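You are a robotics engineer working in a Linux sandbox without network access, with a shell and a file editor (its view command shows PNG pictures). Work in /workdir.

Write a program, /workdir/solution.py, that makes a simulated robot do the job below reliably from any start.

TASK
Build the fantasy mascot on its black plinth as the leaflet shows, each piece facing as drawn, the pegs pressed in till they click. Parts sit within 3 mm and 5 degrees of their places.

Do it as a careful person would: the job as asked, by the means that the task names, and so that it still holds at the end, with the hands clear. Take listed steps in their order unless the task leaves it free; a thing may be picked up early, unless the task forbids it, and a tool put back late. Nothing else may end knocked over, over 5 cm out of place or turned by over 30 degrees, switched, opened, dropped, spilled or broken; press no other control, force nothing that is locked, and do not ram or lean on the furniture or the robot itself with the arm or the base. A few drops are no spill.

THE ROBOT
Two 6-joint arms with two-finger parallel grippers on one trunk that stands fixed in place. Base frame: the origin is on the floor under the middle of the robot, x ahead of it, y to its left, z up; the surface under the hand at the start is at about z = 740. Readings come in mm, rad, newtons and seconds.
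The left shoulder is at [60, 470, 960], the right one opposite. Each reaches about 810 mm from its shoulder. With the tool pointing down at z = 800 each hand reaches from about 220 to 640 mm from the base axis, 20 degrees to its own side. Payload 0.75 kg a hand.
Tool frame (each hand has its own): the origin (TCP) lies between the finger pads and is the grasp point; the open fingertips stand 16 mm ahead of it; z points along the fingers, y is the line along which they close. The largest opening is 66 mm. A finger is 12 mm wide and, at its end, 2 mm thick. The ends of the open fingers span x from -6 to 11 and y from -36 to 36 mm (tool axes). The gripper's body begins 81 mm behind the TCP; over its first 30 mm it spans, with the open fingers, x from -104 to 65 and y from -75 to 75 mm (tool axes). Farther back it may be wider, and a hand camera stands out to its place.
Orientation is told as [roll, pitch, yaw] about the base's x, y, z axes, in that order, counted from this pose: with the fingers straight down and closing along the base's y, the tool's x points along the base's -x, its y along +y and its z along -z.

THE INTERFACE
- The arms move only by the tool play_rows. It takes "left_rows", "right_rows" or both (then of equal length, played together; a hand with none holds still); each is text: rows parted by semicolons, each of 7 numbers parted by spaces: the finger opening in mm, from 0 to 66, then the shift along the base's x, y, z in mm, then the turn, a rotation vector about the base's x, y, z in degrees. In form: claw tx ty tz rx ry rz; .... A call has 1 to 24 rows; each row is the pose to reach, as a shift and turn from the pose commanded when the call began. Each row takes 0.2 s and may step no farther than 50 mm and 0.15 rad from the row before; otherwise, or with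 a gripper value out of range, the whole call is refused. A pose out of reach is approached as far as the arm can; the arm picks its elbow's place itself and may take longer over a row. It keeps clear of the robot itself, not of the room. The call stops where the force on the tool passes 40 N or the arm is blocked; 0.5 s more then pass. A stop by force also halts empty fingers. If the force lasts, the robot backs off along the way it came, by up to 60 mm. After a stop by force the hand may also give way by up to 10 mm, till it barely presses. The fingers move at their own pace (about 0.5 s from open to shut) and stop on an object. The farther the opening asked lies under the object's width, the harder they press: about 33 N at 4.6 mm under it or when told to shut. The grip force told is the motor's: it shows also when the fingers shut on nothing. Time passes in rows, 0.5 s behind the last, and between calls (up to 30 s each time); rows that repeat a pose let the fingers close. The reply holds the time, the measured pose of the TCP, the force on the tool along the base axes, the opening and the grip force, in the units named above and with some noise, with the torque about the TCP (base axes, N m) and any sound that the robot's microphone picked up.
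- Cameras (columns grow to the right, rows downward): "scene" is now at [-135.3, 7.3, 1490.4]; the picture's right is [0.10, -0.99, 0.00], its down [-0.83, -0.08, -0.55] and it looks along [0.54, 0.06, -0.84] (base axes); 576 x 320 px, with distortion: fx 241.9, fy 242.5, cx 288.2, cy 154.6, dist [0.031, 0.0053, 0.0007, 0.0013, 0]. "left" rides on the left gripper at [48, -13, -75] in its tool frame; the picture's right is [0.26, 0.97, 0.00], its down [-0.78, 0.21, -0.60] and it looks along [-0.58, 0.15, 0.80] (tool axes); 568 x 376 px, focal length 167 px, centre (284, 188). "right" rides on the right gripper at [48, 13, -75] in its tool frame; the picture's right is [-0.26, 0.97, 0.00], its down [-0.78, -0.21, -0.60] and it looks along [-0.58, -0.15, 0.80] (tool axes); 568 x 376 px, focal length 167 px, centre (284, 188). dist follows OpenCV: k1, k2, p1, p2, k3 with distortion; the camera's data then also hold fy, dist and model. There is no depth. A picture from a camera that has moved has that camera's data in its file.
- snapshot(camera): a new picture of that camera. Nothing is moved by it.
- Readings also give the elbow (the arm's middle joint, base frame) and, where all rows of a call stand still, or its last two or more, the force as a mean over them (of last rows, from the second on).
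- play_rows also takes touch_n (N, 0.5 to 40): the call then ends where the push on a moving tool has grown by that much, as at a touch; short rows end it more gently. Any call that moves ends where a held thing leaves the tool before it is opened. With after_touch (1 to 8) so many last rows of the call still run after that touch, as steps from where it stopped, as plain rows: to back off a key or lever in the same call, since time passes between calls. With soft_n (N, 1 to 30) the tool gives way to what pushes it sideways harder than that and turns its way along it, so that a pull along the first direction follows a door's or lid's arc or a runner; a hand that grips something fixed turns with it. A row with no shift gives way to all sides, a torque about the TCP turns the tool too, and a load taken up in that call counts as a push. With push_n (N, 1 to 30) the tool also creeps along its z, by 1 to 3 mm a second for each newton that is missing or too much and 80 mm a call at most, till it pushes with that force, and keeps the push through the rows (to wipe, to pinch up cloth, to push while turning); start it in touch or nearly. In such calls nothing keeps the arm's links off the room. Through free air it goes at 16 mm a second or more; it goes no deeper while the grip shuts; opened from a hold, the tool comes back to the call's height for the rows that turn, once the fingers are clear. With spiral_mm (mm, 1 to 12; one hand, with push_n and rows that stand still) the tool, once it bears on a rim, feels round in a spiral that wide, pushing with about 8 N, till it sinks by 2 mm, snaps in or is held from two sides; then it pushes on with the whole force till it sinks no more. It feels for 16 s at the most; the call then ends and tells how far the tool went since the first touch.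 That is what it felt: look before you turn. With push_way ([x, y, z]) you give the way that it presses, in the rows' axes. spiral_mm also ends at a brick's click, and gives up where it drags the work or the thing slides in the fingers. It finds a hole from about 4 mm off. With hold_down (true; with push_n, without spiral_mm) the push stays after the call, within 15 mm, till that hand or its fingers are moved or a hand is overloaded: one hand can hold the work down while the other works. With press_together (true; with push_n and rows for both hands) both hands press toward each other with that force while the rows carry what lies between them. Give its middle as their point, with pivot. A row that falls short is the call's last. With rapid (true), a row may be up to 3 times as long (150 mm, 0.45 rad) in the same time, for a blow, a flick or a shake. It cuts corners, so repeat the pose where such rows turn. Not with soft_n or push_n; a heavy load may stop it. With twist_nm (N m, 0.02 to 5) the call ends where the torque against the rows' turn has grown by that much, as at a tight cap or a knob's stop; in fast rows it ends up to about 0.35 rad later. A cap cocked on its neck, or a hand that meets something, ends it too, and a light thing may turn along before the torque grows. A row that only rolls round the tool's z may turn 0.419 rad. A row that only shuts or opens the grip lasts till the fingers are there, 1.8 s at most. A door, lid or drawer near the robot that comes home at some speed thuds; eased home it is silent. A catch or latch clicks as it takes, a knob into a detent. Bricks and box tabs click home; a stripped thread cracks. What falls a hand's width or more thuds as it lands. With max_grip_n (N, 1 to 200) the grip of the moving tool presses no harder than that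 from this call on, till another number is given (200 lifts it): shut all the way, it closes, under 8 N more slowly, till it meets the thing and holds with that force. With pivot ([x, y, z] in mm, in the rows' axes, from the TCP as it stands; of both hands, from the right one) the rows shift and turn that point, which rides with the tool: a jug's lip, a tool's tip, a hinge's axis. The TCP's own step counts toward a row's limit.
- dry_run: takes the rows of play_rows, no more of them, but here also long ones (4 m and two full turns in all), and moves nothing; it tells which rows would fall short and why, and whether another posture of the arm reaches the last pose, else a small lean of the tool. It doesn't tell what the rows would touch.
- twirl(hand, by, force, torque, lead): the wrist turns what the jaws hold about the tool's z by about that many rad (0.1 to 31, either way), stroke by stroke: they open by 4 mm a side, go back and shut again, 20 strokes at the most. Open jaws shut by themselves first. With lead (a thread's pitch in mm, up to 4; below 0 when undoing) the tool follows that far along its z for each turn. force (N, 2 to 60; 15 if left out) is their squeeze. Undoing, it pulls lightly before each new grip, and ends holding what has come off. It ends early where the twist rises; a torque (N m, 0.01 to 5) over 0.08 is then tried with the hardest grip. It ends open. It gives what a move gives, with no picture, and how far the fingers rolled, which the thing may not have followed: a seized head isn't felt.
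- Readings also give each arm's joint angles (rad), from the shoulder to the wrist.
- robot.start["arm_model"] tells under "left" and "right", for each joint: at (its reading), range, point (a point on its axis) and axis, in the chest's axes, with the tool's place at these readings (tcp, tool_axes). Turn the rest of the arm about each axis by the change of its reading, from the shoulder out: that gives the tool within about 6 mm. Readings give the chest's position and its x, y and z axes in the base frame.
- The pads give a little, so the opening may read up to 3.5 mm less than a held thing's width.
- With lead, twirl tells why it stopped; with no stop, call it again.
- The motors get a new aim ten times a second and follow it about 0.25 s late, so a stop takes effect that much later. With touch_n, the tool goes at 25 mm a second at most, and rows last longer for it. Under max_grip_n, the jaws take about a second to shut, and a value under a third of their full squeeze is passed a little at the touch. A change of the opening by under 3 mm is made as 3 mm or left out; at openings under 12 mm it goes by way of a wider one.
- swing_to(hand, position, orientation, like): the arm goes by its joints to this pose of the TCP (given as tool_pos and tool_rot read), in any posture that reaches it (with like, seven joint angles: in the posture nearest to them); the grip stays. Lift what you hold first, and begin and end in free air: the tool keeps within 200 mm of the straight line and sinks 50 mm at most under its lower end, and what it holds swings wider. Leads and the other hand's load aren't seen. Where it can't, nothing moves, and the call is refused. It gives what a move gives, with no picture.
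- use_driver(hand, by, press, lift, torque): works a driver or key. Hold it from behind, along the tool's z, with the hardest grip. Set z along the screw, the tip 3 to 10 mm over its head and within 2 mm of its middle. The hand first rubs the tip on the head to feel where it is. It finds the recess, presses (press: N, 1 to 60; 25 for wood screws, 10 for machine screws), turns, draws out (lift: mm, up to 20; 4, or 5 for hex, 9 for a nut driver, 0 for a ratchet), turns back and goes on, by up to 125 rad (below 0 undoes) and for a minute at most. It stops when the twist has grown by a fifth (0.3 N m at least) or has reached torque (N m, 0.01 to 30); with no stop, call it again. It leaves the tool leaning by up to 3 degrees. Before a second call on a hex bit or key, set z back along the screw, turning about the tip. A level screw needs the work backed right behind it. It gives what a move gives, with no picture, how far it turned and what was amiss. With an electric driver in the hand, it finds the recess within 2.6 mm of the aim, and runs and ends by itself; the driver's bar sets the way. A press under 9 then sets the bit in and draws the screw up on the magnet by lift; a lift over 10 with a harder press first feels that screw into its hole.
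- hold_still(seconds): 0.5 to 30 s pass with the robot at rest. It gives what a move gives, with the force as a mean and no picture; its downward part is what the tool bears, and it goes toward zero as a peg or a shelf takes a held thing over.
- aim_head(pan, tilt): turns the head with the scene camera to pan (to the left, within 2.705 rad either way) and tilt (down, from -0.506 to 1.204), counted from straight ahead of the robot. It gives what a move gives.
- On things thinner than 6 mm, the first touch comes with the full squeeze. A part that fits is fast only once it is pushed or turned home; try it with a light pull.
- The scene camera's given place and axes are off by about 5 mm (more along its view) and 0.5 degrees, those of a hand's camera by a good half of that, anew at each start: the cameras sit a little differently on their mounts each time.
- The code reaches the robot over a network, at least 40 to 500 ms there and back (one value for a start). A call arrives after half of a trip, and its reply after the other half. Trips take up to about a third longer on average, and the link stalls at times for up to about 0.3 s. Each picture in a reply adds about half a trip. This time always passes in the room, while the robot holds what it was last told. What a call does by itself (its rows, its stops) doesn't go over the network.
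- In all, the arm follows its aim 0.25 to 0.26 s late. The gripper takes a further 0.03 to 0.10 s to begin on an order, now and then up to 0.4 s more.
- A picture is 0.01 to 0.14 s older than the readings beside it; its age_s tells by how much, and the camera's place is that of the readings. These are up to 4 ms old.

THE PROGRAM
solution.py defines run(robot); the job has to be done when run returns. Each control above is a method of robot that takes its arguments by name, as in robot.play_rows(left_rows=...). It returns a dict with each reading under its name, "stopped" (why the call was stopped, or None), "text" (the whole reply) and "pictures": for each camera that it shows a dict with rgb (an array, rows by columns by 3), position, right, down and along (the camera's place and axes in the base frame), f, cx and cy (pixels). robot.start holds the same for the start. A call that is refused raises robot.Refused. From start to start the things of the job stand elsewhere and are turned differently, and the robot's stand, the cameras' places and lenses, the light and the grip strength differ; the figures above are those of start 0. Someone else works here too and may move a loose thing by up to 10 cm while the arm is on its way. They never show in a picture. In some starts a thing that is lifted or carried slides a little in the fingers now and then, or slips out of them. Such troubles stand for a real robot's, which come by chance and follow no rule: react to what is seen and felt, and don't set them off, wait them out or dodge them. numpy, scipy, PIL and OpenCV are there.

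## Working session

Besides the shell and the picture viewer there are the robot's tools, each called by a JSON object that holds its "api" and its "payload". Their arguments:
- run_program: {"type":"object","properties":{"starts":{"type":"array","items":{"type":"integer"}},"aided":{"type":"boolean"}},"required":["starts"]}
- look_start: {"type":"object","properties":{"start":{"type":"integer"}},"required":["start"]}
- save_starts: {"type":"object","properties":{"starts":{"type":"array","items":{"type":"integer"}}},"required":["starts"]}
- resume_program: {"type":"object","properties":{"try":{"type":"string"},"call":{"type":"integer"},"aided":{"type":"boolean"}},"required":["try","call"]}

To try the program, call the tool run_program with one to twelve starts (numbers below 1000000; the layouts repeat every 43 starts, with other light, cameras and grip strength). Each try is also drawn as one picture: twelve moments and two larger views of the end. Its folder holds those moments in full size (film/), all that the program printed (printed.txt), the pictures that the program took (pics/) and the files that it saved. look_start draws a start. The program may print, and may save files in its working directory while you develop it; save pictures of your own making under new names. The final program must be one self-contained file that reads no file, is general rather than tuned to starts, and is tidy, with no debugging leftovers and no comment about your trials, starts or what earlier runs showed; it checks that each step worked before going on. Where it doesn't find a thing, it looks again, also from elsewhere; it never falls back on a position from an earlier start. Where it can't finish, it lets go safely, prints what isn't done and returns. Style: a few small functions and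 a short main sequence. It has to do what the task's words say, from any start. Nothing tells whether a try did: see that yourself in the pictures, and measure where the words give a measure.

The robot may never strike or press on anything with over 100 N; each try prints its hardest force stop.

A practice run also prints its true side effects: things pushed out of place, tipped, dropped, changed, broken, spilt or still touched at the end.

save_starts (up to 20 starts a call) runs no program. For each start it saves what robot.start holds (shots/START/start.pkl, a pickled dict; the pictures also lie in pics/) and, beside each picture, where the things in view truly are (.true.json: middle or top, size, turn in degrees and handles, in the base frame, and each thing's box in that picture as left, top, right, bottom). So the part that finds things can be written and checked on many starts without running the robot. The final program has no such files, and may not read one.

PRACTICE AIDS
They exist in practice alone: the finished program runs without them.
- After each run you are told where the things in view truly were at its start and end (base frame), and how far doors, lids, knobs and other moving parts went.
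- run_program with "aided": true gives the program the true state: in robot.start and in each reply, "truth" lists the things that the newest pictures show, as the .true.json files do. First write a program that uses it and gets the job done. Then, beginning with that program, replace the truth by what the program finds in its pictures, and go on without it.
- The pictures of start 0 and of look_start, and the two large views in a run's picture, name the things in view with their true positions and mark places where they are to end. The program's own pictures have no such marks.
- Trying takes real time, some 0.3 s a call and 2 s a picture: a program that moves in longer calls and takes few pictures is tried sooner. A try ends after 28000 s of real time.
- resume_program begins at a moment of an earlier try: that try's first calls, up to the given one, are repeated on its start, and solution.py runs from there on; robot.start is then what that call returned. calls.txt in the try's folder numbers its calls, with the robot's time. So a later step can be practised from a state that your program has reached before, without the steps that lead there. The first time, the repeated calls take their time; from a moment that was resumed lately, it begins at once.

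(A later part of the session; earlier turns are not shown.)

```bash
cd /workdir && cat src/a_geo.py src/b_parts.py
```

```text
"""Builds the fantasy mascot on its plinth.

Every piece has a painted 3D model that is fitted to the pictures of the hand cameras. A piece is
picked up, handed over where the first grasp does not suit its seat, steered over its hole while
the other hand watches, pressed home and checked. Lengths are in mm, poses are 4x4 matrices.
"""
from collections import namedtuple
from contextlib import suppress
from functools import lru_cache
from itertools import product

import cv2
import numpy as np
from scipy.interpolate import CubicSpline
from scipy.linalg import block_diag
from scipy.optimize import least_squares
from scipy.sparse import csc_matrix
from scipy.spatial import ConvexHull, cKDTree
from scipy.spatial.distance import cdist
from scipy.spatial.transform import Rotation

# ---------------------------------------------------------------- geometry

UP = np.array([0., 0., 1.])
DOWN = np.diag([-1., 1., -1.])


def turn(vector):
    return Rotation.from_rotvec(vector).as_matrix()


def turn_of(R):
    return Rotation.from_matrix(R).as_rotvec()


def pose(R=np.eye(3), p=(0, 0, 0)):
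    R, p = np.asarray(R), np.asarray(p)
    T = np.zeros(np.broadcast_shapes(R.shape[:-2], p.shape[:-1]) + (4, 4))
    T[..., :3, :3], T[..., :3, 3], T[..., 3, 3] = R, p, 1
    return T


def shift(x=0., y=0., z=0.):
    return pose(p=(x, y, z))


def inv(T):
    return np.linalg.inv(T)


def apply(T, points):
    points = np.asarray(points)
    place = T[..., None, :3, 3] if points.ndim > 1 else T[..., :3, 3]
    return points @ np.swapaxes(T[..., :3, :3], -1, -2) + place


def norm(v):
    return np.linalg.norm(v, axis=-1)


def unit(v):
    return v / (norm(v)[..., None] + 1e-12)


def step_pose(d):
    return pose(turn(d[..., 3:]), d[..., :3])


def step_of(T):
    return np.concatenate([T[..., :3, 3], turn_of(T[..., :3, :3])], -1)


def adjoint(T):
    R = T[:3, :3]
    return np.block([[R, np.cross(T[:3, 3], R.T).T], [np.zeros((3, 3)), R]])


def weight(mm, rad):
    return np.diag([mm ** -2.] * 3 + [rad ** -2.] * 3)


def box(xs, ys, zs):
    return np.array([[x, y, z] for x in xs for y in ys for z in zs], float)


def planes_of(corners):
    return np.unique(ConvexHull(corners).equations.round(4), axis=0)
# ---------------------------------------------------------------- the kit

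COLOUR = dict(purple=(90, 56, 148), pink=(210, 74, 137), yellow=(222, 181, 36), orange=(206, 103, 36),
    teal=(40, 136, 150), green=(70, 147, 73), red=(170, 40, 27), blue=(55, 85, 180), white=(220, 222, 222),
    black=(38, 30, 36), wood=(190, 165, 130), violet=(125, 80, 190), slate=(50, 48, 55), hole=(10, 9, 8))

# In a piece's frame the mascot faces -x and z is up. rings: middle (x, y, z) and half axes of the
# sections along the piece. pegs: x, y, z of root, z of tip, width. holes: x, y, side, width.
PARTS = {
    'front leg': dict(
        colours=('purple', 'pink', 'yellow'), bands=5, repeats=5, square=0.08,
        pegs=[(0, 0, 0, -12, 8), (0, 0, 58.6, 70, 8)],
        rings=[
            [-5.1, -5.1, -4.1, -1.5, 0, 0.4, 0.7, 0.9, 1, 0.8, 0.5, 0.1, 0, 0, 0, 0],
            [0] * 16,
            [0, 4.5, 8.1, 10.5, 13.9, 17.9, 22, 26.4, 30.3, 34.4, 38.4, 42.3, 46.3, 50.7, 54.7, 58.6],
            [15, 14.6, 12.6, 9.2, 7.6, 7.7, 7.7, 7.9, 8.1, 8.6, 9.4, 10.4, 11.1, 11.5, 11.8, 12],
            [9, 8.8, 8.7, 7.8, 7.4, 7.5, 7.4, 7.4, 7.4, 7.6, 7.8, 8.2, 8.4, 8.7, 8.7, 9]]),
    'hind leg': dict(
        colours=('orange', 'teal', 'purple'), bands=5, repeats=7, square=0.08,
        pegs=[(0, 0, 0, -12, 8), (0, 0, 58.3, 70, 8)],
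        rings=[
            [-6, -5.5, -3.7, 0, 4, 5.5, 6, 5.7, 4.3, 2.1, -0.1, -1.7, -2, -1.7, -1.1, 0],
            [0] * 16,
            [0, 5, 8.6, 10.5, 13, 16.7, 21, 25.9, 29.5, 33.2, 36.7, 40.8, 45.2, 50.1, 54.4, 58.3],
            [18, 17.1, 14.8, 11.7, 8.7, 8.3, 9.2, 10.9, 13, 15.6, 18.1, 19.8, 20.2, 20.1, 19.8, 19.1],
            [9.4, 9.4, 9.3, 8.7, 8.2, 8.1, 8.3, 8.6, 9, 9.4, 9.7, 10, 10, 10.1, 10, 10.2]]),
    'body': dict(
        colours=('teal', 'yellow', 'pink'), bands=11, repeats=14, square=0.10, floor=-28.6,
        caps=[(0, 'yellow'), (1, 'yellow'), (10, 'pink')],
        holes=[(-58, 0, 1, 8.6), (66, 0, 1, 8.6), (-20.4, 17, 1, 7.6), (-20.4, -17, 1, 7.6),
            (-30.5, 0, 1, 6.6), (-11.5, 0, 1, 6.6), (7.5, 0, 1, 6.6), (26.5, 0, 1, 6.6), (45.5, 0, 1, 6.6)],
        rings=[
            [-84.2, -80.4, -75, -67.9, -59.6, -51.2, -42.8, -34, -25.8, -17, -8.5, 0, 8.8, 17.4, 25.9, 34.3,
                42.7, 51.5, 59.5, 67.6, 74.9, 80.9, 85.7],
            [0] * 23,
            [4.8, 3.7, 2.3, 0.4, -1.2, -2.2, -2.5, -2.1, -1.5, -0.8, -0.4, 0, 0.3, 0.5, 0.3, -0.4, -1.1, -1.4,
                -1.4, -1.3, -1, -0.3, 0.8],
            [8.4, 15.3, 20.4, 23.7, 25.7, 27.2, 27.9, 28.4, 28.8, 29, 28.8, 28.9, 28.9, 29, 28.8, 28.7, 28.3,
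                27.6, 26, 23.5, 19.7, 13.9, 6.5],
            [6.2, 15.9, 23, 27.4, 30.2, 32.1, 33.1, 34.1, 34.9, 35.6, 36.3, 37, 37.6, 38, 38, 37.3, 36, 34.4,
                32.2, 28.9, 24.2, 17.7, 9.7]]),
    'spine': dict(
        colours=('yellow', 'blue', 'red'), bands=3, repeats=4, square=0.08,
        pegs=[(0, 0, 0, -14, 6)],
        rings=[
            [0, -0.9, -0.5, 0.4, 1.6, 2.7, 4.3, 6.2, 8.2],
            [0] * 9,
            [0, 3.6, 7.5, 11.7, 15.7, 19.6, 23.4, 27.1, 29.9],
            [6.6, 7.7, 7.7, 7.2, 6.5, 5.3, 3.9, 2.3, 1.2],
            [4.5, 4.4, 4.5, 4.3, 4.3, 3.7, 2.9, 2, 0.8]]),
    'tail': dict(
        colours=('pink', 'teal', 'yellow'), bands=6, repeats=5, square=0.08,
        pegs=[(0, 0, 0, -16, 8), (23.9, 0, 64.7, 76, 6)],
        rings=[
            [0, 1.8, 4.4, 7.7, 11.1, 14.3, 17.2, 20, 22.4, 23.7, 23.9, 23.9, 23.9],
            [0] * 13,
            [0, 5.7, 10.9, 16.1, 20.8, 25.7, 30.9, 36.3, 41.6, 47.2, 53.2, 59.3, 64.7],
            [5.3, 7.6, 8.3, 8.7, 8.9, 9.1, 9.1, 8.8, 8.4, 8.2, 8.1, 8.1, 8],
            [5.1, 7.2, 8.1, 8.4, 8.8, 8.9, 8.9, 8.6, 8.2, 7.9, 8, 7.9, 8.2]]),
    'flame': dict(
        colours=('orange', 'yellow', 'red'), bands=4, repeats=5, square=0.08,
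        rings=[
            [0, 0.1, 0.1, 1.2, 3.2, 5.7, 8.9, 12.5, 16.3],
            [0] * 9,
            [0, 6.5, 13.1, 19.7, 25.9, 31.8, 37.4, 43, 48],
            [9.1, 12.5, 13.9, 13, 10.9, 8.1, 5.1, 2.9, 1],
            [8, 7.7, 7.9, 7.6, 6.8, 5.8, 4.1, 2.5, 0.4]]),
    'neck': dict(
        colours=('yellow', 'purple', 'red'), bands=4, repeats=9, square=0.08,
        pegs=[(0, 0, 0, -16, 8), (-11.7, 0, 39.8, 52, 8)],
        rings=[
            [0, 0.4, 0.5, -0.2, -1.6, -3.1, -4.5, -5.7, -7.5, -9.1, -10.4, -11.3, -11.7],
            [0] * 13,
            [0, 1.9, 4.5, 7.3, 10.8, 14.4, 17.5, 20.2, 24.1, 27.6, 32, 36, 39.8],
            [6.7, 9.2, 12.2, 15, 17.2, 17.8, 15.7, 13.5, 12, 11.3, 11.1, 11, 11.2],
            [6.6, 10.1, 13.7, 16.9, 19.9, 20.8, 17.7, 14.5, 12.5, 11.2, 11, 11, 11]]),
    'head': dict(
        colours=('green', 'pink', 'yellow'), bands=7, repeats=11, square=0.10, floor=-18.8,
        holes=[(5.5, 10, 1, 6.6), (5.5, -10, 1, 6.6), (29.3, 12, 1, 6.6), (29.3, -12, 1, 6.6)],
        spots=[(-6.4, 5.5, 6.3, 7.8, 'white'), (-5.8, 6.2, 4.1, 4.6, 'orange'), (-5.8, 6.2, 2, 2.2, 'black'),
            (-27, -9.5, 18, 1.6, 'red')],
        rings=[
            [-41.4, -36.9, -30.3, -23.7, -16.8, -10, -3.5, 3.4, 10.1, 17.6, 24.7, 31.6, 37.8, 42.1, 45.4],
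            [0] * 15,
            [-7.6, -7.4, -7.2, -6.4, -4.8, -2.7, -1.4, -0.8, 0.2, 0.6, 0.5, 0.6, 0.4, 0, -0.1],
            [5, 11.1, 13.6, 15.1, 16.8, 19.9, 21.7, 22.9, 24.4, 25, 24.4, 23.5, 20.4, 13.8, 7.3],
            [5.3, 10.2, 12.9, 14.6, 15.9, 17.8, 20.2, 22.4, 23.6, 24, 23.7, 22.7, 19.9, 14.9, 8.8]]),
    'left horn': dict(
        colours=('red', 'white', 'yellow'), bands=6, repeats=3, square=0.00,
        pegs=[(0, 0, 0, -14, 6)],
        rings=[
            [0, -0.2, -0.1, -0.1, -0.3, -1.1, -2.6, -4.4, -6.6, -9.5, -12.8, -16.6, -20.4],
            [0, 0.1, -0.3, -1.3, -2.3, -3.8, -5.5, -7.2, -8.7, -10.1, -11.2, -11.8, -12.2],
            [0, 4.7, 9.6, 14.6, 19.1, 23.8, 28, 32.4, 36.3, 39.9, 43.4, 46.5, 48.9],
            [4.5, 5.9, 5.9, 5.6, 5.4, 5, 4.6, 4.1, 3.7, 3.1, 2.5, 1.7, 0.7],
            [4.2, 5.9, 5.8, 5.6, 5.3, 4.9, 4.6, 4.1, 3.6, 3, 2.4, 1.5, 0.9]]),
    'left ear': dict(
        colours=('blue', 'yellow', 'pink'), bands=4, repeats=4, square=0.08,
        pegs=[(0, 0, 0, -14, 6)],
        rings=[
            [0, -0.9, 0, 1.7, 3.1, 4.8, 6.6, 8.1, 9.3],
            [0, -1.3, -3.4, -6.1, -8.7, -11.6, -14.4, -17.6, -20.6],
            [0, 5.4, 10.7, 15.8, 20.8, 25.7, 30.5, 35.1, 38.9],
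            [2.1, 4.3, 4.3, 3.9, 3.7, 3.3, 2.6, 1.8, 1.1],
            [3.8, 6.4, 8.6, 10.8, 10.8, 9.3, 7.1, 4.5, 1]]),
    'left wing': dict(
        colours=('pink', 'yellow', 'purple'), bands=7, repeats=10, square=0.08,
        pegs=[(0, 0, 0, -16, 7)],
        rings=[
            [0, 0, 0.5, 2.1, 4.1, 6.7, 9.7, 13.2, 17.3, 22.1, 27.3, 32.8, 38.9, 45.8, 52],
            [0, -1.9, -3.9, -6.5, -9.3, -12.4, -15.4, -18.4, -21.2, -23.9, -26.4, -28.8, -31.1, -33, -35.1],
            [0, 8.3, 15.8, 23.1, 30.6, 38.6, 46.2, 53.6, 60.7, 67.6, 73.9, 79.8, 85.1, 89.9, 94.2],
            [4.9, 10.8, 16.1, 21.5, 25, 27.4, 29, 29.8, 28.8, 26, 22.1, 18.1, 13.3, 7.4, 2],
            [4.3, 4.5, 4.5, 4.5, 4.4, 4.4, 4.2, 4, 3.8, 3.5, 3.3, 3, 2.5, 1.9, 1.4]]),
}
```

```bash
cd /workdir && cat src/c_model.py src/d_compare.py src/e_kin.py src/f_arm.py src/g_world.py
```

```text
# ---------------------------------------------------------------- models of the pieces


def paint(part, v, u):
    """The folk pattern: rows of eyes and of triangles, parted by dots and lines."""
    band = np.floor(v * part['bands'])
    y, x = v * part['bands'] - band, u % 1 - .5
    eye = (part['bands'] - band) % 2 == 1
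    ground, ring, triangle = part['colours']
    out = np.zeros(y.shape + (3,), np.float32) + COLOUR[ground]
    for k, colour in part.get('caps', ()):
        out[band == k] = COLOUR[colour]
    out[np.hypot((y - .16) / .05, (u * 3 % 1 - .5) / .25) < 1] = COLOUR['white']
    out[eye & (np.hypot((y - .572) / .217, x / .305) < 1)] = COLOUR[ring]
    out[eye & (np.hypot((y - .572) / .087, x / .135) < 1)] = COLOUR['black']
    out[(np.abs(y - .968) < .02) & (band < part['bands'] - 1)] = COLOUR['black']
    out[~eye & (np.abs(x) < .74 * (y - .452))] = COLOUR[triangle]
    return out


def skin(part, v, u):
    """Points of the lofted skin, v along it and u (in repeats of the pattern) round it."""
    rings = np.array(part['rings'], float)
    x, y, z, a, b = CubicSpline(np.linspace(0, 1, rings.shape[1]), rings, axis=1)(v)
    angle = 2 * np.pi * u / part['repeats']
    swell = 1 + part['square'] * np.sin(2 * angle) ** 2
    across, along = np.maximum(a, .05) * swell * np.cos(angle), np.maximum(b, .05) * swell * np.sin(angle)
    if 'floor' in part:
        return np.stack(np.broadcast_arrays(x, y + across, np.maximum(z + along, part['floor'])), -1)
    return np.stack(np.broadcast_arrays(x + across, y + along, z), -1)


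def facets(grid):
    """Middles and area normals of a grid's cells."""
    a, b, c, d = grid[:-1, :-1], grid[:-1, 1:], grid[1:, 1:], grid[1:, :-1]
    return ((a + b + c + d) / 4).reshape(-1, 3), np.cross(b - d, c - a).reshape(-1, 3) / 2


def spacing(part, step):
    v = np.linspace(0, 1, 100)
    grid = skin(part, v[:, None], np.linspace(0, part['repeats'], 25)[None])
    length = np.r_[0, np.cumsum(norm(np.diff(grid, axis=0)).max(1))]
    girth = norm(np.diff(grid, axis=1)).max() * 24
    rows = np.interp(np.linspace(0, length[-1], int(length[-1] / step) + 2), length, v)
    return rows, np.linspace(0, part['repeats'], int(girth / step) + 7)


def decorate(part, points, colours):
    """Paints the holes, and the head's eyes and mouth."""
    x, y, z = np.moveaxis(points, -1, 0)
    for hx, hy, side, width in part.get('holes', ()):
        inside = np.maximum(np.abs(x - hx), np.abs(y - hy)) < width / 2
        colours[inside & ((z - z.mean()) * side > 0)] = COLOUR['hole']
    for sx, sz, a, b, colour in part.get('spots', ()):
        colours[np.hypot((x - sx) / a, (z - sz) / b) < 1] = COLOUR[colour]
    return colours


def peg_grid(x, y, z0, z1, width, step):
    n = int(8 / step) + 1
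    a, one = np.linspace(-1, 1, n + 1)[:-1], np.ones(n)
    square = np.r_[np.c_[a, -one], np.c_[one, a], np.c_[-a, one], np.c_[-one, -a], [[-1, -1]]]
    way = np.sign(z1 - z0)
    z = np.r_[np.linspace(z0, z1 - 2 * way, 2 * n + 1), z1 - way, [z1] * (n // 2 + 2)]
    r = np.r_[[width / 2] * (2 * n + 1), width / 2 - .5, np.linspace(width / 2 - 1, 0, n // 2 + 2)]
    grid = np.dstack([r[:, None, None] * square + [x, y], z[:, None] + 0 * square[:, 0]])
    return grid[::int(way)]


def loft_cloud(part, step, v, u):
    fine_v, fine_u = (np.interp((np.arange(3 * len(a) - 3) + .5) / 3, np.arange(len(a)), a) for a in (v, u))
    colours = paint(part, *np.broadcast_arrays(fine_v[:, None], fine_u[None]))
    if 'holes' in part:
        colours = decorate(part, skin(part, fine_v[:, None], fine_u[None]), colours)
    colours = cv2.resize(colours, (len(u) - 1, len(v) - 1), interpolation=cv2.INTER_AREA)
    grid = skin(part, v[:, None], u[None])
    k = np.linspace(0, 1, len(u) // 7 + 2)[:, None, None]
    low, high = grid[0].mean(0), grid[-1].mean(0)
    faces = [(grid, colours.reshape(-1, 3)), (low + k * (grid[0] - low), COLOUR[part['colours'][0]]),
             (high + k[::-1] * (grid[-1] - high), COLOUR[part['colours'][0]])]
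    model = join_faces(faces)
    for x, y, root, tip, width in part.get('pegs', ()):
        bare = (np.abs(model[0] - [x, y, root]) > [width / 2, width / 2, 1]).any(1)
        peg = join_faces([(peg_grid(x, y, root, tip, width, step), COLOUR['wood'])])
        model = [np.r_[old[bare], new] for old, new in zip(model, peg)]
    return model


def join_faces(faces):
    cells = [facets(grid) for grid, _ in faces]
    colours = [np.broadcast_to(colour, cell[0].shape) for cell, (_, colour) in zip(cells, faces)]
    return [np.vstack(a).astype(np.float32) for a in (*zip(*cells), colours)]


def plinth_cloud(step):
    """The plinth's top with its ovals, holes and arrow."""
    nx, ny = int(210 / step), int(110 / step)
    x, y = np.meshgrid((np.arange(3 * nx) + .5) * 70 / nx - 105, (np.arange(3 * ny) + .5) * 110 / 3 / ny - 55)
    y = np.abs(y)
    colours = np.zeros(x.shape + (3,), np.float32) + COLOUR['slate']
    for oval, hole, colour in ((-48.4, -44, 'violet'), (37.7, 42, 'orange')):
        colours[np.hypot((x - oval) / 19, (y - 17) / 12.5) < 1] = COLOUR[colour]
        colours[np.maximum(np.abs(x - hole), np.abs(y - 17)) < 4.6] = COLOUR['hole']
    colours[(x < -73) & (y < .65 * (x + 95))] = COLOUR['yellow']
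    colours = cv2.resize(colours, (nx, ny), interpolation=cv2.INTER_AREA)
    x, y = np.meshgrid(np.linspace(-105, 105, nx + 1), np.linspace(-55, 55, ny + 1))
    points, normals, colours = join_faces([(np.dstack([x, y, 0 * x]), colours.reshape(-1, 3))])
    keep = (points[:, 0] > -101) & (points[:, 0] < 66) & (np.abs(points[:, 1]) < 39)
    return points[keep], normals[keep], colours[keep]


def part_of(kind):
    """The model of a kind of piece; a right one is the left one mirrored."""
    part = dict(PARTS[kind.replace('right', 'left')])
    if kind.startswith('right'):
        part['rings'] = np.array(part['rings']) * [[1], [-1], [1], [1], [1]]
    return part


@lru_cache(maxsize=60)
def cloud(kind, step):
    """Points, area normals and colours of a piece, about a step apart."""
    if kind == 'plinth':
        return plinth_cloud(step)
    part = part_of(kind)
    return loft_cloud(part, step, *spacing(part, step))


@lru_cache
def length_of(kind):
    return np.ptp(cloud(kind, 4.)[0], axis=0).max()


@lru_cache
def middle_of(kind):
    points, normals, _ = cloud(kind, 4.)
    return np.average(points, 0, norm(normals)).astype(float)
# ---------------------------------------------------------------- comparing models with pictures


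def blur(image, sigma):
    return cv2.GaussianBlur(image, (0, 0), sigma, borderType=cv2.BORDER_REPLICATE)


def grow(image, size):
    return cv2.dilate(image, np.ones((size, size)))


def shrink(image, size):
    return cv2.erode(image, np.ones((size, size)))


def splat(points, normals, f, centre, shape):
    """Sparse matrix that spreads the visible points over the pixels, and which points these are."""
    h, w = shape
    z = np.maximum(points[:, 2], 1)
    area = -np.einsum('ij,ij->i', points, normals) * f * f / z ** 3
    u, v = points[:, 0] / z * f + centre[0], points[:, 1] / z * f + centre[1]
    i = np.flatnonzero((area > 0) & (z > 10) & (u > 0) & (u < w - 1) & (v > 0) & (v < h - 1))
    pixel = (v[i] + .5).astype(int) * w + (u[i] + .5).astype(int)
    nearest = np.full(h * w, 1e9, np.float32)
    np.minimum.at(nearest, pixel, z[i])
    i = i[z[i] < nearest[pixel] + 1.5 + 3 * z[i] / f]
    (a, u), (b, v) = np.modf(u[i]), np.modf(v[i])
    shares = np.stack([(1 - a) * (1 - b), a * (1 - b), (1 - a) * b, a * b], 1) * area[i, None]
    pixels = (v * w + u).astype(np.int32)[:, None] + np.array([0, 1, w, w + 1], np.int32)
    return csc_matrix((shares.ravel(), pixels.ravel(), np.arange(len(i) + 1) * 4), (h * w, len(i))), i


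def render(model, points, normals, f, centre, shape):
    """Colours, cover and depth of a model."""
    spread, i = splat(points, normals, f, centre, shape)
    sums = (spread @ np.c_[model[2][i], np.ones(len(i), np.float32), points[i, 2]]).reshape(*shape, 5)
    sums = sums.astype(np.float32)
    cover = np.minimum(sums[..., 3], 1)
    cover[shrink((cover > .3).astype(np.uint8), 3) > 0] = 1
    colours = sums[..., :3] * (cover / (sums[..., 3] + 1e-6))[..., None]
    depth = np.maximum(blur(sums[..., 4], 1.5) / (blur(sums[..., 3], 1.5) + 1e-9), 10)
    return colours, cover, depth, (spread, i, sums[..., 3])


def backdrop(image, cover):
    """What lies behind a piece, carried in from the dull pixels round it."""
    top = image.max(2)
    trust = (grow(cover, 3) < .05) * (.01 + np.exp(-((top - image.min(2)) / (top + 10) / .35) ** 2))
    both = np.dstack([image * trust[..., None], trust]).astype(np.float32)
    both = blur(both, 1.5) + .01 * blur(both, 4)
    return both[..., :3] / (both[..., 3:] + 1e-12)


def light(colours, seen, trust):
    """The model's colours in the shading and the colour cast of the picture."""
    shade = blur((seen * colours).sum(2) * trust, 3) / (blur((colours ** 2).sum(2) * trust, 3) + 1e-3)
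    inside = trust > .5
    usual = max(np.median(shade[inside]), .25)
    lit = np.clip(shade, .4 * usual, 2 * usual)[..., None] * colours
    a, b = lit[inside], seen[inside]
    ridge = np.eye(3) * (a * a).sum() * .015
    return lit @ np.linalg.solve(a.T @ a + ridge, a.T @ b + ridge).astype(np.float32)


def pattern_match(expected, seen, inside):
    """Correlation of the fine pattern of two pictures within an area."""
    both = np.dstack([expected, seen, np.ones_like(inside)]) * inside[..., None]
    smooth = blur(both, 2.5)
    fine = (both - smooth * (inside / (smooth[..., 6] + 1e-3))[..., None]).reshape(-1, 7)
    a, b = fine[:, :3].ravel(), fine[:, 3:6].ravel()
    return a @ b / np.sqrt((a @ a) * (b @ b) + 1e-3)


def compare(view, front, model, T, scale, outline=True):
    """Normal equations for a step of the pose T (in the camera's frame), the misfit and the pixel count."""
    R, place = T[:3, :3].astype(np.float32), T[:3, 3].astype(np.float32)
    points = model[0] @ R.T + place
    image = view.level(scale)
    front = front[scale // 2::scale, scale // 2::scale]
    f, centre = view.f / scale, view.centre / scale - .5
    uv = points[::7, :2] / np.maximum(points[::7, 2:], 10) * f + centre
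    low = np.maximum(uv.min(0).astype(int) - 6, 0)
    high = np.minimum(uv.max(0).astype(int) + 7, image.shape[1::-1])
    if (high - low).min() < 10:
        return None
    window = np.s_[low[1]:high[1], low[0]:high[0]]
    image, front, centre = image[window], front[window], centre - low
    colours, cover, depth, extra = render(model, points, model[1] @ R.T, f, centre, front.shape)
    free = (front > depth - 1.5) & (outline | (shrink(cover, 5) > .99))
    free[:3] = free[-3:] = free[:, :3] = free[:, -3:] = False
    behind = backdrop(image, cover)
    colours, cover, image = blur(colours, .7), blur(cover, .7), blur(image, .7)
    if (cover * free > .5).sum() < 15:
        return None
    behind *= (1 - cover)[..., None]
    expected = light(colours, image - behind, cover * free) + behind
    level = blur(expected.mean(2), 2)[..., None] + 20
    residual = (image - expected) / level
    y, x = np.nonzero((cover > .03) & free)
    error = blur((residual ** 2).sum(2) * free, 1)[y, x]
    usual = np.median(error) + 2e-3
    trust = .35 / np.sqrt(usual + error / 3)
    gx, gy = (cv2.Sobel(expected + image, -1, *d, ksize=1)[y, x] / 4 / level[y, x] for d in ((1, 0), (0, 1)))
    ray = np.c_[(x - centre[0]) / f, (y - centre[1]) / f, np.ones(len(x))]
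    z = depth[y, x]
    slope = np.stack([gx, gy, -gx * ray[:, :1] - gy * ray[:, 1:2]], 2) * (f / z * trust)[:, None, None] @ R
    J = -np.concatenate([slope, np.cross(((ray * z[:, None] - place) @ R)[:, None], slope)], 2).reshape(-1, 6)
    r = (residual[y, x] * trust[:, None]).ravel()
    if getattr(view, 'hook', 0): return view.hook(locals())  # DEV
    inside = ((cover > .9) & free).astype(np.float32)
    view.old = np.sqrt(np.minimum(error, 1).mean())  # DEV
    return J.T @ J, J.T @ r, 1 - pattern_match(expected / level, image / level, inside), inside.sum()
# ---------------------------------------------------------------- the arms' kinematics

SIDES = {'left': 1, 'right': -1}
UPPER, FOREARM, HAND = np.array([59.55, 0, 300]), 300., 199.7
LOWEST = np.array([-2.9, -1.6, .42, -2.85, .28, -2.9])
HIGHEST = np.array([2.9, 1.1, 2.75, 2.85, 1.95, 2.9])


def spin(axis, angle):
    angle = np.asarray(angle, float)
    i, j = (axis + 1) % 3, (axis + 2) % 3
    R = np.zeros(angle.shape + (3, 3))
    R[..., axis, axis] = 1
    R[..., i, i] = R[..., j, j] = np.cos(angle)
    R[..., j, i], R[..., i, j] = np.sin(angle), -np.sin(angle)
    return R


def chain(side, q):
    """The tool's pose, and a point and the axis of each joint."""
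    q = np.moveaxis(q, -1, 0)
    waist = spin(2, -side * q[0])
    upper = waist @ spin(1, q[1])
    fore = upper @ spin(1, q[2])
    rolled = fore @ spin(2, -side * q[3])
    R = rolled @ spin(1, q[4]) @ spin(2, -side * q[5])
    shoulder = np.broadcast_to([60., 470. * side, 960.], R.shape[:-1])
    elbow = shoulder + upper @ UPPER
    wrist = elbow + FOREARM * fore[..., 2]
    axes = -side * waist[..., 2], waist[..., 1], waist[..., 1], -side * fore[..., 2], rolled[..., 1], -side * R[..., 2]
    return pose(R, wrist + HAND * R[..., 2]), np.stack([shoulder, shoulder, elbow] + [wrist] * 3, -2), np.stack(axes, -2)


def jacobian(side, q, point):
    """Shift of a point that rides with the tool, and the tool's turn, for each joint."""
    _, points, axes = chain(side, q)
    return np.vstack([np.cross(axes, point - points).T, axes.T])


def joints_for(side, T):
    """Joint angles for tool poses, elbow up and wrist bent forward; NaN where out of reach."""
    x, y, z = np.moveaxis(T[..., :3, 3] - HAND * T[..., :3, 2] - [60, 470 * side, 960], -1, 0)
    upper, kink = norm(UPPER), np.arctan2(UPPER[0], UPPER[2])
    cosine = (x * x + y * y + z * z - upper ** 2 - FOREARM ** 2) / (2 * upper * FOREARM)
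    bend = np.arccos(np.where(np.abs(cosine) < 1, cosine, np.nan))
    waist = np.arctan2(y, x)
    lean = np.arctan2(np.hypot(x, y), z) - np.arctan2(FOREARM * np.sin(bend), upper + FOREARM * np.cos(bend)) - kink
    M = np.swapaxes(spin(2, waist) @ spin(1, lean + bend + kink), -1, -2) @ T[..., :3, :3]
    return np.stack([-side * waist, lean, bend + kink, -side * np.arctan2(M[..., 1, 2], M[..., 0, 2]),
                     np.arccos(np.clip(M[..., 2, 2], -1, 1)), -side * np.arctan2(M[..., 2, 1], -M[..., 2, 0])], -1)


def slack(q):
    """How far joint angles lie inside their working range."""
    return np.nan_to_num(np.minimum(q - LOWEST, HIGHEST - q).min(-1), nan=-1)


def lens(side):
    """A hand camera's pose in the tool's frame."""
    return pose(spin(2, -side * .259) @ spin(1, -.640) @ spin(2, np.pi / 2), [48.5, -13 * side, -74.7])
# ---------------------------------------------------------------- moving the arms


class Arm:
    """One arm. Readings and aims are the motors' angles; q, tool and camera are the calibrated ones."""

    def __init__(self, robot, name):
        self.robot, self.name, self.side = robot, name, SIDES[name]
        self.offset, self.mount, self.trim = np.zeros((3, 6))
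        self.claw, self.other = 66., None
        self.load, self.grip, self.grasp = None, None, None
        self.note(robot.start)
        self.aim = self.reading

    def note(self, reply):
        self.reading = np.delete(reply[self.name + '_joint angles'], 2)
        self.opening, self.force = reply[self.name + '_opening'], np.array(reply[self.name + '_ft_force'])
        R = Rotation.from_euler('xyz', reply[self.name + '_tool_rot']).as_matrix() @ DOWN
        self.note_pose(pose(R, reply[self.name + '_tool_pos']))

    def note_pose(self, T):
        """Takes the joint angles from the tool's pose, which is read more finely."""
        finer = joints_for(self.side, T)
        if np.abs(finer - self.reading).max() < .1:
            self.reading = finer
        if self.load:
            self.load.T = self.tool @ self.grip

    @property
    def q(self):
        return self.reading + self.offset

    @property
    def tool(self):
        return chain(self.side, self.q)[0]

    @property
    def lens(self):
        return lens(self.side) @ step_pose(self.mount)

    def rows(self, aims):
        here, poses = chain(self.side, self.aim)[0], chain(self.side, aims)[0]
        turns = np.degrees(turn_of(poses[:, :3, :3] @ here[:3, :3].T))
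        rows = np.c_[np.full(len(aims), self.claw), poses[:, :3, 3] - here[:3, 3], turns]
        return ';'.join(' '.join('%.3f' % value for value in row) for row in rows)

    def resync(self):
        """Commands the pose that the arm is in, so that its aim is known again."""
        T = chain(self.side, self.reading)[0]
        self.aim = self.reading
        self.note(self.robot.swing_to(hand=self.name, position=T[:3, 3].tolist(), like=np.insert(self.aim, 2, 0).tolist(),
                                      orientation=Rotation.from_matrix(T[:3, :3] @ DOWN).as_euler('xyz').tolist()))


def row_steps(side, way, pace=1.):
    """Aims along a way in joint space, one for each row."""
    fine = np.vstack([np.linspace(a, b, 40, endpoint=False) for a, b in zip(way, way[1:])] + [way[-1]])
    T = chain(side, fine)[0]
    cost = np.max([norm(np.diff(T[:, :3, 3], axis=0)) / 45, np.abs(np.diff(fine, axis=0)).max(1) / .3,
                   norm(turn_of(T[1:, :3, :3] @ np.swapaxes(T[:-1, :3, :3], 1, 2))) / .135], 0)
    cost = np.r_[0, np.cumsum(cost / pace + 1e-9)]
    marks = np.linspace(0, cost[-1], int(cost[-1]) + 2)[1:]
    return np.stack([np.interp(marks, cost, column) for column in fine.T], 1)


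def cut_short(reply):
    return reply['stopped'] or 'out of reach' in reply['text']


def play(aims, rest=1, **options):
    """Plays a list of aims for each given arm and returns the last reply."""
    count = max(len(a) for a in aims.values()) + rest
    aims = {arm: np.array(a)[np.minimum(np.arange(count), len(a) - 1)] for arm, a in aims.items()}
    first = next(iter(aims))
    for i in range(0, count, 24):
        rows = {arm.name + '_rows': arm.rows(a[i:i + 24]) for arm, a in aims.items()}
        reply = first.robot.play_rows(**rows, **options)
        for arm in (first, first.other):
            arm.note(reply)
        for arm, a in aims.items():
            arm.aim = a[i:i + 24][-1]
        if cut_short(reply):
            break
    return reply
# ---------------------------------------------------------------- what is where

TABLE, DECK = 740., 762.
# Sections of a finger: z, x from, x to, y from, y to (y counts from half the opening).
FINGER = np.array([[16, -2, 10, 0, 2], [0, -4.5, 12, 1, 8.5], [-38, -16, 20, 6, 22], [-47, -20, 23, 7, 25.5],
                   [-57, -22, 25, 7.5, 25.5], [-62, -20, 20, 8, 30], [-75, -20, 20, 8, 30]])
FINGER_Z = np.array([15, 12.5, 9.5, 6, 2, -3, -9, -16, -24, -33, -43, -53, -66])
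# The rest of a hand as balls: x, y, z, radius.
PALM = np.array([[0, y, -92, 26] for y in range(-57, 58, 19)] + [[46, y, -90, 22] for y in (-13, 13)]
                + [[-35, 0, -115, 26], [-55, 0, -112, 26], [0, 0, -130, 38], [0, 0, -165, 38], [0, 0, -200, 38]]
                + [[x, y, z, 19] for x in (-68, -88) for y in (-9, 9) for z in (-97, -117)], float)


def finger_section(z):
    return [np.interp(-z, -FINGER[:, 0], column) for column in FINGER.T[1:]]


def finger_balls():
    x0, x1, y0, y1 = finger_section(FINGER_Z)
    r = (y1 - y0) / 2
    return np.vstack([np.c_[x0 + r + (x1 - x0 - 2 * r) * k, y0 + r, FINGER_Z, r] for k in np.linspace(0, 1, 3)])


def hand_balls(opening):
    """Balls that fill a hand, in the tool's frame, for one opening or many."""
    fingers = finger_balls() + np.multiply.outer(opening, [[0, .5, 0, 0]])
    return np.concatenate([fingers, fingers * [1, -1, 1, 1], np.broadcast_to(PALM, np.shape(opening) + PALM.shape)], -2)


def hand_solids(opening):
    """Corners of the convex blocks that a hand hides things behind."""
    levels = (17, 11, 5, -2, -12, -24, -38, -47, -57, -75)
    sections = []
    for z in levels:
        x0, x1, y0, y1 = finger_section(z)
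        rim = (17 - z) / 25
        sections.append(box((x0 - rim, x1 + rim), np.array([y0 - rim / 2, y1 + rim]) + opening / 2, [z]))
    slices = [np.vstack(pair) * [1, side, 1] for pair in zip(sections, sections[1:]) for side in (1, -1)]
    return slices + [box((-22, 22), (-77, 77), (-72, -112)), box((-106, -20), (-28, 28), (-80, -135)),
                     box((-35, 35), (-35, 35), (-112, -220)), box((22, 67), (-30, 30), (-72, -110))]


class Thing:
    def __init__(self, kind, T):
        self.kind, self.T, self.seated = kind, T, False

    def points(self, step=2.):
        return apply(self.T, cloud(self.kind, step)[0])

    @property
    def middle(self):
        points = self.points(4.)
        return (points.min(0) + points.max(0)) / 2


class World:
    """The arms, the pieces with the plinth first, and the outlines of the racks and of the leaflet."""

    def __init__(self, robot):
        self.robot = robot
        left, right = self.arms = [Arm(robot, name) for name in SIDES]
        left.other, right.other = right, left
        self.things, self.racks, self.leaflet, self.clutter = [], [], None, np.zeros((0, 3))
        self.greys = {name: [] for name in ('scene', *SIDES)}

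    @property
    def plinth(self):
        return self.things[0]

    def decks(self):
        """Corners of the tops of the plinth and of the racks."""
        return self.racks + [apply(thing.T, [[-105, -55, 0], [105, -55, 0], [105, 55, 0], [-105, 55, 0]])
                             for thing in self.things[:1]]

    def blocks(self):
        """The plinth and the racks as the planes round them."""
        return [planes_of(np.r_[top, top - 100 * UP]) for top in self.decks()]
```

```bash
cd /workdir && cat src/h_view.py src/i_find.py
```

```text
# ---------------------------------------------------------------- pictures

Fit = namedtuple('Fit', 'misfit pixels covariance frames')


class View:
    """A picture with the table's colour made grey, and the camera's pose."""

    def __init__(self, world, name, picture):
        self.world, self.f = world, picture['f']
        self.centre = np.array([picture['cx'], picture['cy']])
        self.image = picture['rgb']
        axes = Rotation.from_matrix(np.array([picture[k] for k in ('right', 'down', 'along')]).T).as_matrix()
        self.C = pose(axes, picture['position'])
        self.arm = next((arm for arm in world.arms if arm.name == name), None)
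        if self.arm:
            self.arm.note_pose(self.C @ inv(lens(self.arm.side)))
            self.reading = self.arm.reading
            self.hands = [(arm, arm.reading, arm.opening) for arm in world.arms]
            self.recalibrate()
        else:
            K = np.array([[self.f, 0, self.centre[0]], [0, picture.get('fy', self.f), self.centre[1]], [0, 0, 1]])
            self.image = cv2.undistort(self.image, K, np.array(picture.get('dist', np.zeros(5))))
        pixels = self.image[:150:3, ::3].reshape(-1, 3).astype(float)
        top = pixels.max(1)
        dull = (top - pixels.min(1) < .3 * top) & (top > 70) & (top < 245)
        greys = world.greys[name]
        if len(greys) < 15 and (dull.mean() > .3 or not greys):
            greys.append(np.median(pixels[dull], 0))
        self.gain = (150 / np.median(greys, 0)).astype(np.float32)

    def recalibrate(self):
        self.tool = chain(self.arm.side, self.reading + self.arm.offset)[0]
        self.C = self.tool @ self.arm.lens

    @lru_cache(maxsize=16)
    def level(self, scale):
        image = self.image if scale == 1 else cv2.resize(self.image, None, fx=1 / scale, fy=1 / scale,
                                                         interpolation=cv2.INTER_AREA)
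        return image * self.gain

    def project(self, points):
        """Pixel places and depths of points in the base frame."""
        X = apply(inv(self.C), points)
        return X[..., :2] / np.maximum(X[..., 2:], 3) * self.f + self.centre - .5, X[..., 2]

    def sample(self, image, points, outside=0):
        """An image's values where a 2D array of points shows."""
        uv = self.project(points)[0].astype(np.float32)
        return cv2.remap(image, uv, None, cv2.INTER_LINEAR, borderValue=[outside] * 4)

    def fill(self, image, corners, value):
        """Paints where the convex solid with these corners shows."""
        uv, depth = self.project(corners)
        if depth.max() > 5:
            cv2.fillConvexPoly(image, cv2.convexHull(np.clip(uv, -9000, 9000).round().astype(np.int32)), float(value))

    def front(self, without=()):
        """For each pixel, the depth of the nearest thing that is known to be there."""
        front = np.full(self.image.shape[:2], 1e4, np.float32)
        solids = []
        for arm, reading, opening in self.hands if self.arm else ():
            tool = chain(arm.side, reading + arm.offset)[0]
            solids += [apply(tool, solid) for solid in hand_solids(opening)[:-3 if arm is self.arm else None]]
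        for depth, solid in sorted(((self.project(s)[1].mean(), s) for s in solids), key=lambda pair: -pair[0]):
            if depth > 0:
                self.fill(front, solid, depth - 4)
        rows, columns = np.ogrid[:front.shape[0], :front.shape[1]]
        a, b, c = self.C[2, :3]
        fall = -(a * (columns + .5 - self.centre[0]) + b * (rows + .5 - self.centre[1])) / self.f - c
        decks = np.zeros(front.shape, np.uint8)
        for corners in self.world.decks():
            self.fill(decks, corners, 1)
        depth = (self.C[2, 3] - DECK + 2) / np.maximum(fall, 1e-3)
        front = np.where(decks > 0, np.minimum(front, depth), front).astype(np.float32)
        if self.arm:
            front[self.blacks() > 0] = 0
        for thing in self.world.things[1:]:
            if thing not in without:
                self.cover(front, thing)
        return front

    def blacks(self):
        """Where large black things other than the plinth show: parts of the robot."""
        red, green, blue = cv2.split(blur(self.level(1), 1))
        top = cv2.max(cv2.max(red, green), blue)
        black = ((top < 62) & (top - cv2.min(cv2.min(red, green), blue) < 14)).astype(np.uint8)
        self.fill(black, apply(self.world.plinth.T, box((-150, 150), (-100, 100), (0, -22))), 0)
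        return grow(shrink(black, 13), 9)

    def step(self, thing, pixels):
        """The spacing of a model's points at which they lie about so many pixels apart."""
        depth = np.sort(self.project(apply(thing.T, cloud(thing.kind, 4.)[0][::9]))[1])
        depth = max(depth[len(depth) // 5], 45)
        return float(2 ** (np.round(2 * np.log2(depth / self.f * pixels)) / 2))

    def cover(self, front, thing):
        h, w = front.shape
        uv, depth = self.project(thing.points(4.))
        if not ((depth > 10) & (np.abs(uv - [w / 2, h / 2]) < [w / 2, h / 2]).all(1)).any():
            return
        uv, depth = self.project(thing.points(min(self.step(thing, 2), 4.)))
        u, v = uv.round().astype(int).T
        i = (depth > 10) & (u >= 0) & (u < w) & (v >= 0) & (v < h)
        nearest = np.full(h * w, 1e4, np.float32)
        np.minimum.at(nearest, v[i] * w + u[i], depth[i])
        np.minimum(front, shrink(nearest.reshape(h, w), 4), out=front)


def snapshot(world, name):
    return View(world, name, world.robot.snapshot(camera=name)['pictures'][name])


def doubt_depth(kind, T, H, g):
    """Normal equations for the pose T that allow for an error of the distance, as one picture tells it poorly."""
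    ray = np.r_[apply(T, middle_of(kind)) @ T[:3, :3], 0, 0, 0] * .6 / length_of(kind)
    along = H @ ray / (1 + ray @ H @ ray)
    return H - np.outer(along, H @ ray), g - along * (ray @ g)


def fit(groups, views, spread, grains=(2, 2, 1, 1, 1), sway=(1., .005), hidden=None):
    """Moves groups of things, each as one, till they match the views.

    spread (mm, rad) tells for each group how far off it may be, sway the same for the cameras;
    grains are the sizes of a pixel, round by round.
    Returns for each group its misfit and the information on its pose, taken at its first thing.
    """
    n = len(groups)
    frames = [group[0].T @ shift(*middle_of(group[0].kind)) for group in groups]
    priors = block_diag(*[weight(*s) for s in spread], *[weight(*s) for s in np.broadcast_to(sway, (len(views), 2))])
    fronts = {(view, thing): hidden[v] if hidden else view.front([thing])
              for v, view in enumerate(views) for group in groups for thing in group}
    total, cameras = np.zeros(len(priors)), [view.C for view in views]
    for grain in grains:
        H, g, sums = priors.copy(), -priors @ total, np.zeros((n, 2))
        for (k, group), (v, view) in product(enumerate(groups), enumerate(views)):
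            for thing in group:
                T = inv(cameras[v]) @ thing.T
                level = int(np.clip(grain * view.f / max(apply(T, middle_of(thing.kind))[2], 40) + .3, 1, 4))
                model = cloud(thing.kind, view.step(thing, .65 * level))
                found = compare(view, fronts[view, thing], model, T, level, thing.kind != 'plinth')
                if found:
                    J = np.zeros((6, len(priors)))
                    J[:, 6 * k:6 * k + 6] = adjoint(inv(thing.T) @ frames[k])
                    J[:, 6 * (n + v):6 * (n + v) + 6] = -adjoint(inv(T))
                    normal, pull = doubt_depth(thing.kind, T, *found[:2])
                    H, g = H + J.T @ normal @ J, g + J.T @ pull
                    sums[k] += found[2] * found[3], found[3]
        step = 1.3 * np.linalg.solve(H, g)
        total += step
        moves = step_pose(step.reshape(-1, 6))
        for k, group in enumerate(groups):
            for thing in group:
                thing.T = frames[k] @ moves[k] @ inv(frames[k]) @ thing.T
            frames[k] = frames[k] @ moves[k]
        cameras = [C @ move for C, move in zip(cameras, moves[n:])]
    return Fit(np.where(sums[:, 1] > 0, sums[:, 0] / np.maximum(sums[:, 1], 1), 1), sums[:, 1], inv(H), frames)
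# ---------------------------------------------------------------- finding the plinth, the leaflet and the racks

RANDOM = np.random.default_rng(0)
REACH = np.array([[140., -635.], [800., 635.]])
LEAN = .5
# The leaflet's brightness in squares of 20 mm.
LEAFLET = ('755555655666699999999', '788767776887688868988', '888878778866899889989', '764486668646875789789',
           '734674447655876688569', '788876787667665577688', '688768876887687877888', '887887878856897989799',
           '886887578747896988699', '887886468877785787588', '676678877788766567778', '886888833688860122007',
           '864888852588832222217', '874788842388850122107', '766778866777775555557')


def upright(places, z):
    """Poses for rows of x, y and yaw."""
    places = np.asarray(places, float)
    return pose(spin(2, places[..., 2]), np.concatenate([places[..., :2], np.full_like(places[..., :1], z)], -1))


def likeness(view, image, points, values, poses):
    """Correlation of a flat pattern with the picture; the image's last channel tells where it may be used."""
    scores = []
    for i in range(0, len(poses), 2000):
        seen = view.sample(image, apply(poses[i:i + 2000], points))
        seen, used = seen[..., :-1], seen[..., -1:]
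        a, b = ((c - (c * used).sum(1, keepdims=True) / (used.sum(1, keepdims=True) + 1)) * used for c in (seen, values))
        total = (a * b).sum((1, 2)) / np.sqrt((a * a).sum((1, 2)) * (b * b).sum((1, 2)) + 1)
        scores.append(total * np.sqrt(used.mean((1, 2))))
    return np.concatenate(scores)


def find_flat(view, points, values, z, low, high, count):
    """The best pose of a pattern that stands at height z, within bounds on x, y and yaw, and its score."""
    image = view.level(1) if values.shape[1] == 3 else view.level(1).mean(2)
    sigma = 6 * view.f / max(view.project(np.r_[np.add(low, high)[:2] / 2, z])[1], 100)
    free = view.front(view.world.things) > 100
    image = np.dstack([blur(image, max(sigma - .7, .5)), free]).astype(np.float32)
    places = RANDOM.uniform(low, high, (count, 3))
    for spread in (1, .6, .3, .15, 0):
        scores = likeness(view, image, points, values.astype(np.float32), upright(places, z))
        best = places[np.argsort(-scores)[:40]]
        places = np.r_[best, np.repeat(best, 12, 0) + RANDOM.normal(size=(480, 3)) * spread * np.array([8, 8, .08])]
    return upright(best[0], z), scores.max()


def find_plinth(view, near=None):
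    points, _, colours = cloud('plinth', 9.)
    if near is None:
        return find_flat(view, points, colours, DECK, [*REACH[0], -np.pi], [*REACH[1], np.pi], 40000)
    place, leeway = np.r_[near[:2, 3], np.arctan2(near[1, 0], near[0, 0])], np.array([60, 60, .2])
    return find_flat(view, points, colours, DECK, place - leeway, place + leeway, 800)


def find_leaflet(view):
    """The pose of the leaflet's lower edge, with x leading away from its face."""
    up, left = np.mgrid[290:0:-20, 200:-201:-20].reshape(2, -1)
    points = np.c_[up * np.sin(LEAN), left, up * np.cos(LEAN)]
    values = 25. * np.array([list(row) for row in LEAFLET], int).reshape(-1, 1)
    return find_flat(view, points, values, TABLE + 2, [400, -500, -.5], [1000, 500, .5], 20000)


def leaflet_corners(T):
    profile = np.array([[-6, 0, -5], [200, 0, -5], [305 * np.sin(LEAN) - 6, 0, 272], [200, 0, 272]])
    return apply(T, np.r_[profile + [0, 218, 0], profile - [0, 218, 0]])


def table_grid(step, z):
    x, y = np.mgrid[REACH[0, 0]:REACH[1, 0]:step, REACH[0, 1]:REACH[1, 1]:step]
    return np.dstack([x, y, np.full_like(x, z)])


def vivid(image):
    hue, saturation, value = cv2.split(cv2.cvtColor(image, cv2.COLOR_RGB2HSV))
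    least = np.where((hue > 20) & (hue < 55), .6, .3)
    return ((saturation > least) & (saturation * value > 20)).astype(np.uint8)


def wooden(image):
    hue, saturation, value = cv2.split(cv2.cvtColor(image, cv2.COLOR_RGB2HSV))
    return (hue > 18) & (hue < 46) & (saturation > .17) & (saturation < .58) & (value > 60)


def find_racks(views):
    """Outlines of the areas at the racks' height that are wood in the pictures."""
    grid = table_grid(2., DECK)
    wood, other = np.zeros((2,) + grid.shape[:2], np.float32)
    for view in views:
        image = blur(view.level(1), 1)
        free = (view.front(view.world.things) > 100) & (grow(vivid(image), 3) == 0)
        shares = view.sample(np.dstack([wooden(image) & free, free]).astype(np.float32), grid)
        shares *= (view.project(grid)[1] > 50)[..., None]
        wood, other = wood + shares[..., 0], other + shares[..., 1] - shares[..., 0]
    mask = ((wood > 1.5) & (other < .25 * wood)).astype(np.uint8)
    mask = grow(shrink(shrink(grow(mask, 5), 5), 9), 9)
    racks = []
    for contour in cv2.findContours(mask, cv2.RETR_EXTERNAL, cv2.CHAIN_APPROX_NONE)[0]:
        if cv2.contourArea(contour) > 2500:
            corners = cv2.boxPoints(cv2.minAreaRect(contour))[:, ::-1] * 2 + REACH[0]
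            racks.append(np.c_[corners, [DECK] * 4])
    return racks


# ---------------------------------------------------------------- calibration

Sighting = namedtuple('Sighting', 'view thing seen whiten')


def sighting(view, thing, grains=(3, 3, 1, 1)):
    """A thing's pose in one camera's frame, with the matrix that scales its errors; None if it doesn't match."""
    before = thing.T
    result = fit([[thing]], [view], [(20, .2)], grains, sway=(.35, .002))
    seen, thing.T = inv(view.C) @ thing.T, before
    if result.misfit[0] < .35 and result.pixels[0] > 300:
        to_middle = adjoint(inv(result.frames[0]) @ view.C @ seen)
        return Sighting(view, thing, seen, np.linalg.inv(np.linalg.cholesky(result.covariance[:6, :6])) @ to_middle)


def calibrate(world, sightings):
    """Finds the joint offsets, camera mounts and poses of things that agree best with the sightings."""
    things = list(dict.fromkeys(s.thing for s in sightings))
    starts = [thing.T for thing in things]
    expected = np.tile([.015] * 3 + [.035] * 3 + [1.8] * 3 + [.004] * 3, 2)

    def errors(x):
        for arm, values in zip(world.arms, (x[:24] * expected).reshape(2, 2, 6)):
            arm.offset, arm.mount = values
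        for thing, T, step in zip(things, starts, x[24:].reshape(-1, 6) * [1, 1, 1, .01, .01, .01]):
            thing.T = T @ step_pose(step)
        out = [x[:24], (world.plinth.T[2] - [0, 0, 1, DECK])[[0, 1, 3]] / [.005, .005, 2]]
        for s in sightings:
            s.view.recalibrate()
            error = s.whiten @ step_of(inv(s.view.C @ s.seen) @ s.thing.T)
            out.append(error / (1 + error @ error / 40) ** .25)
        return np.concatenate(out)

    known = np.concatenate([np.r_[arm.offset, arm.mount] for arm in world.arms]) / expected
    result = least_squares(errors, np.r_[known, np.zeros(6 * len(things))], method='lm', ftol=1e-4)
    return norm(errors(result.x)[27:].reshape(-1, 6))
```

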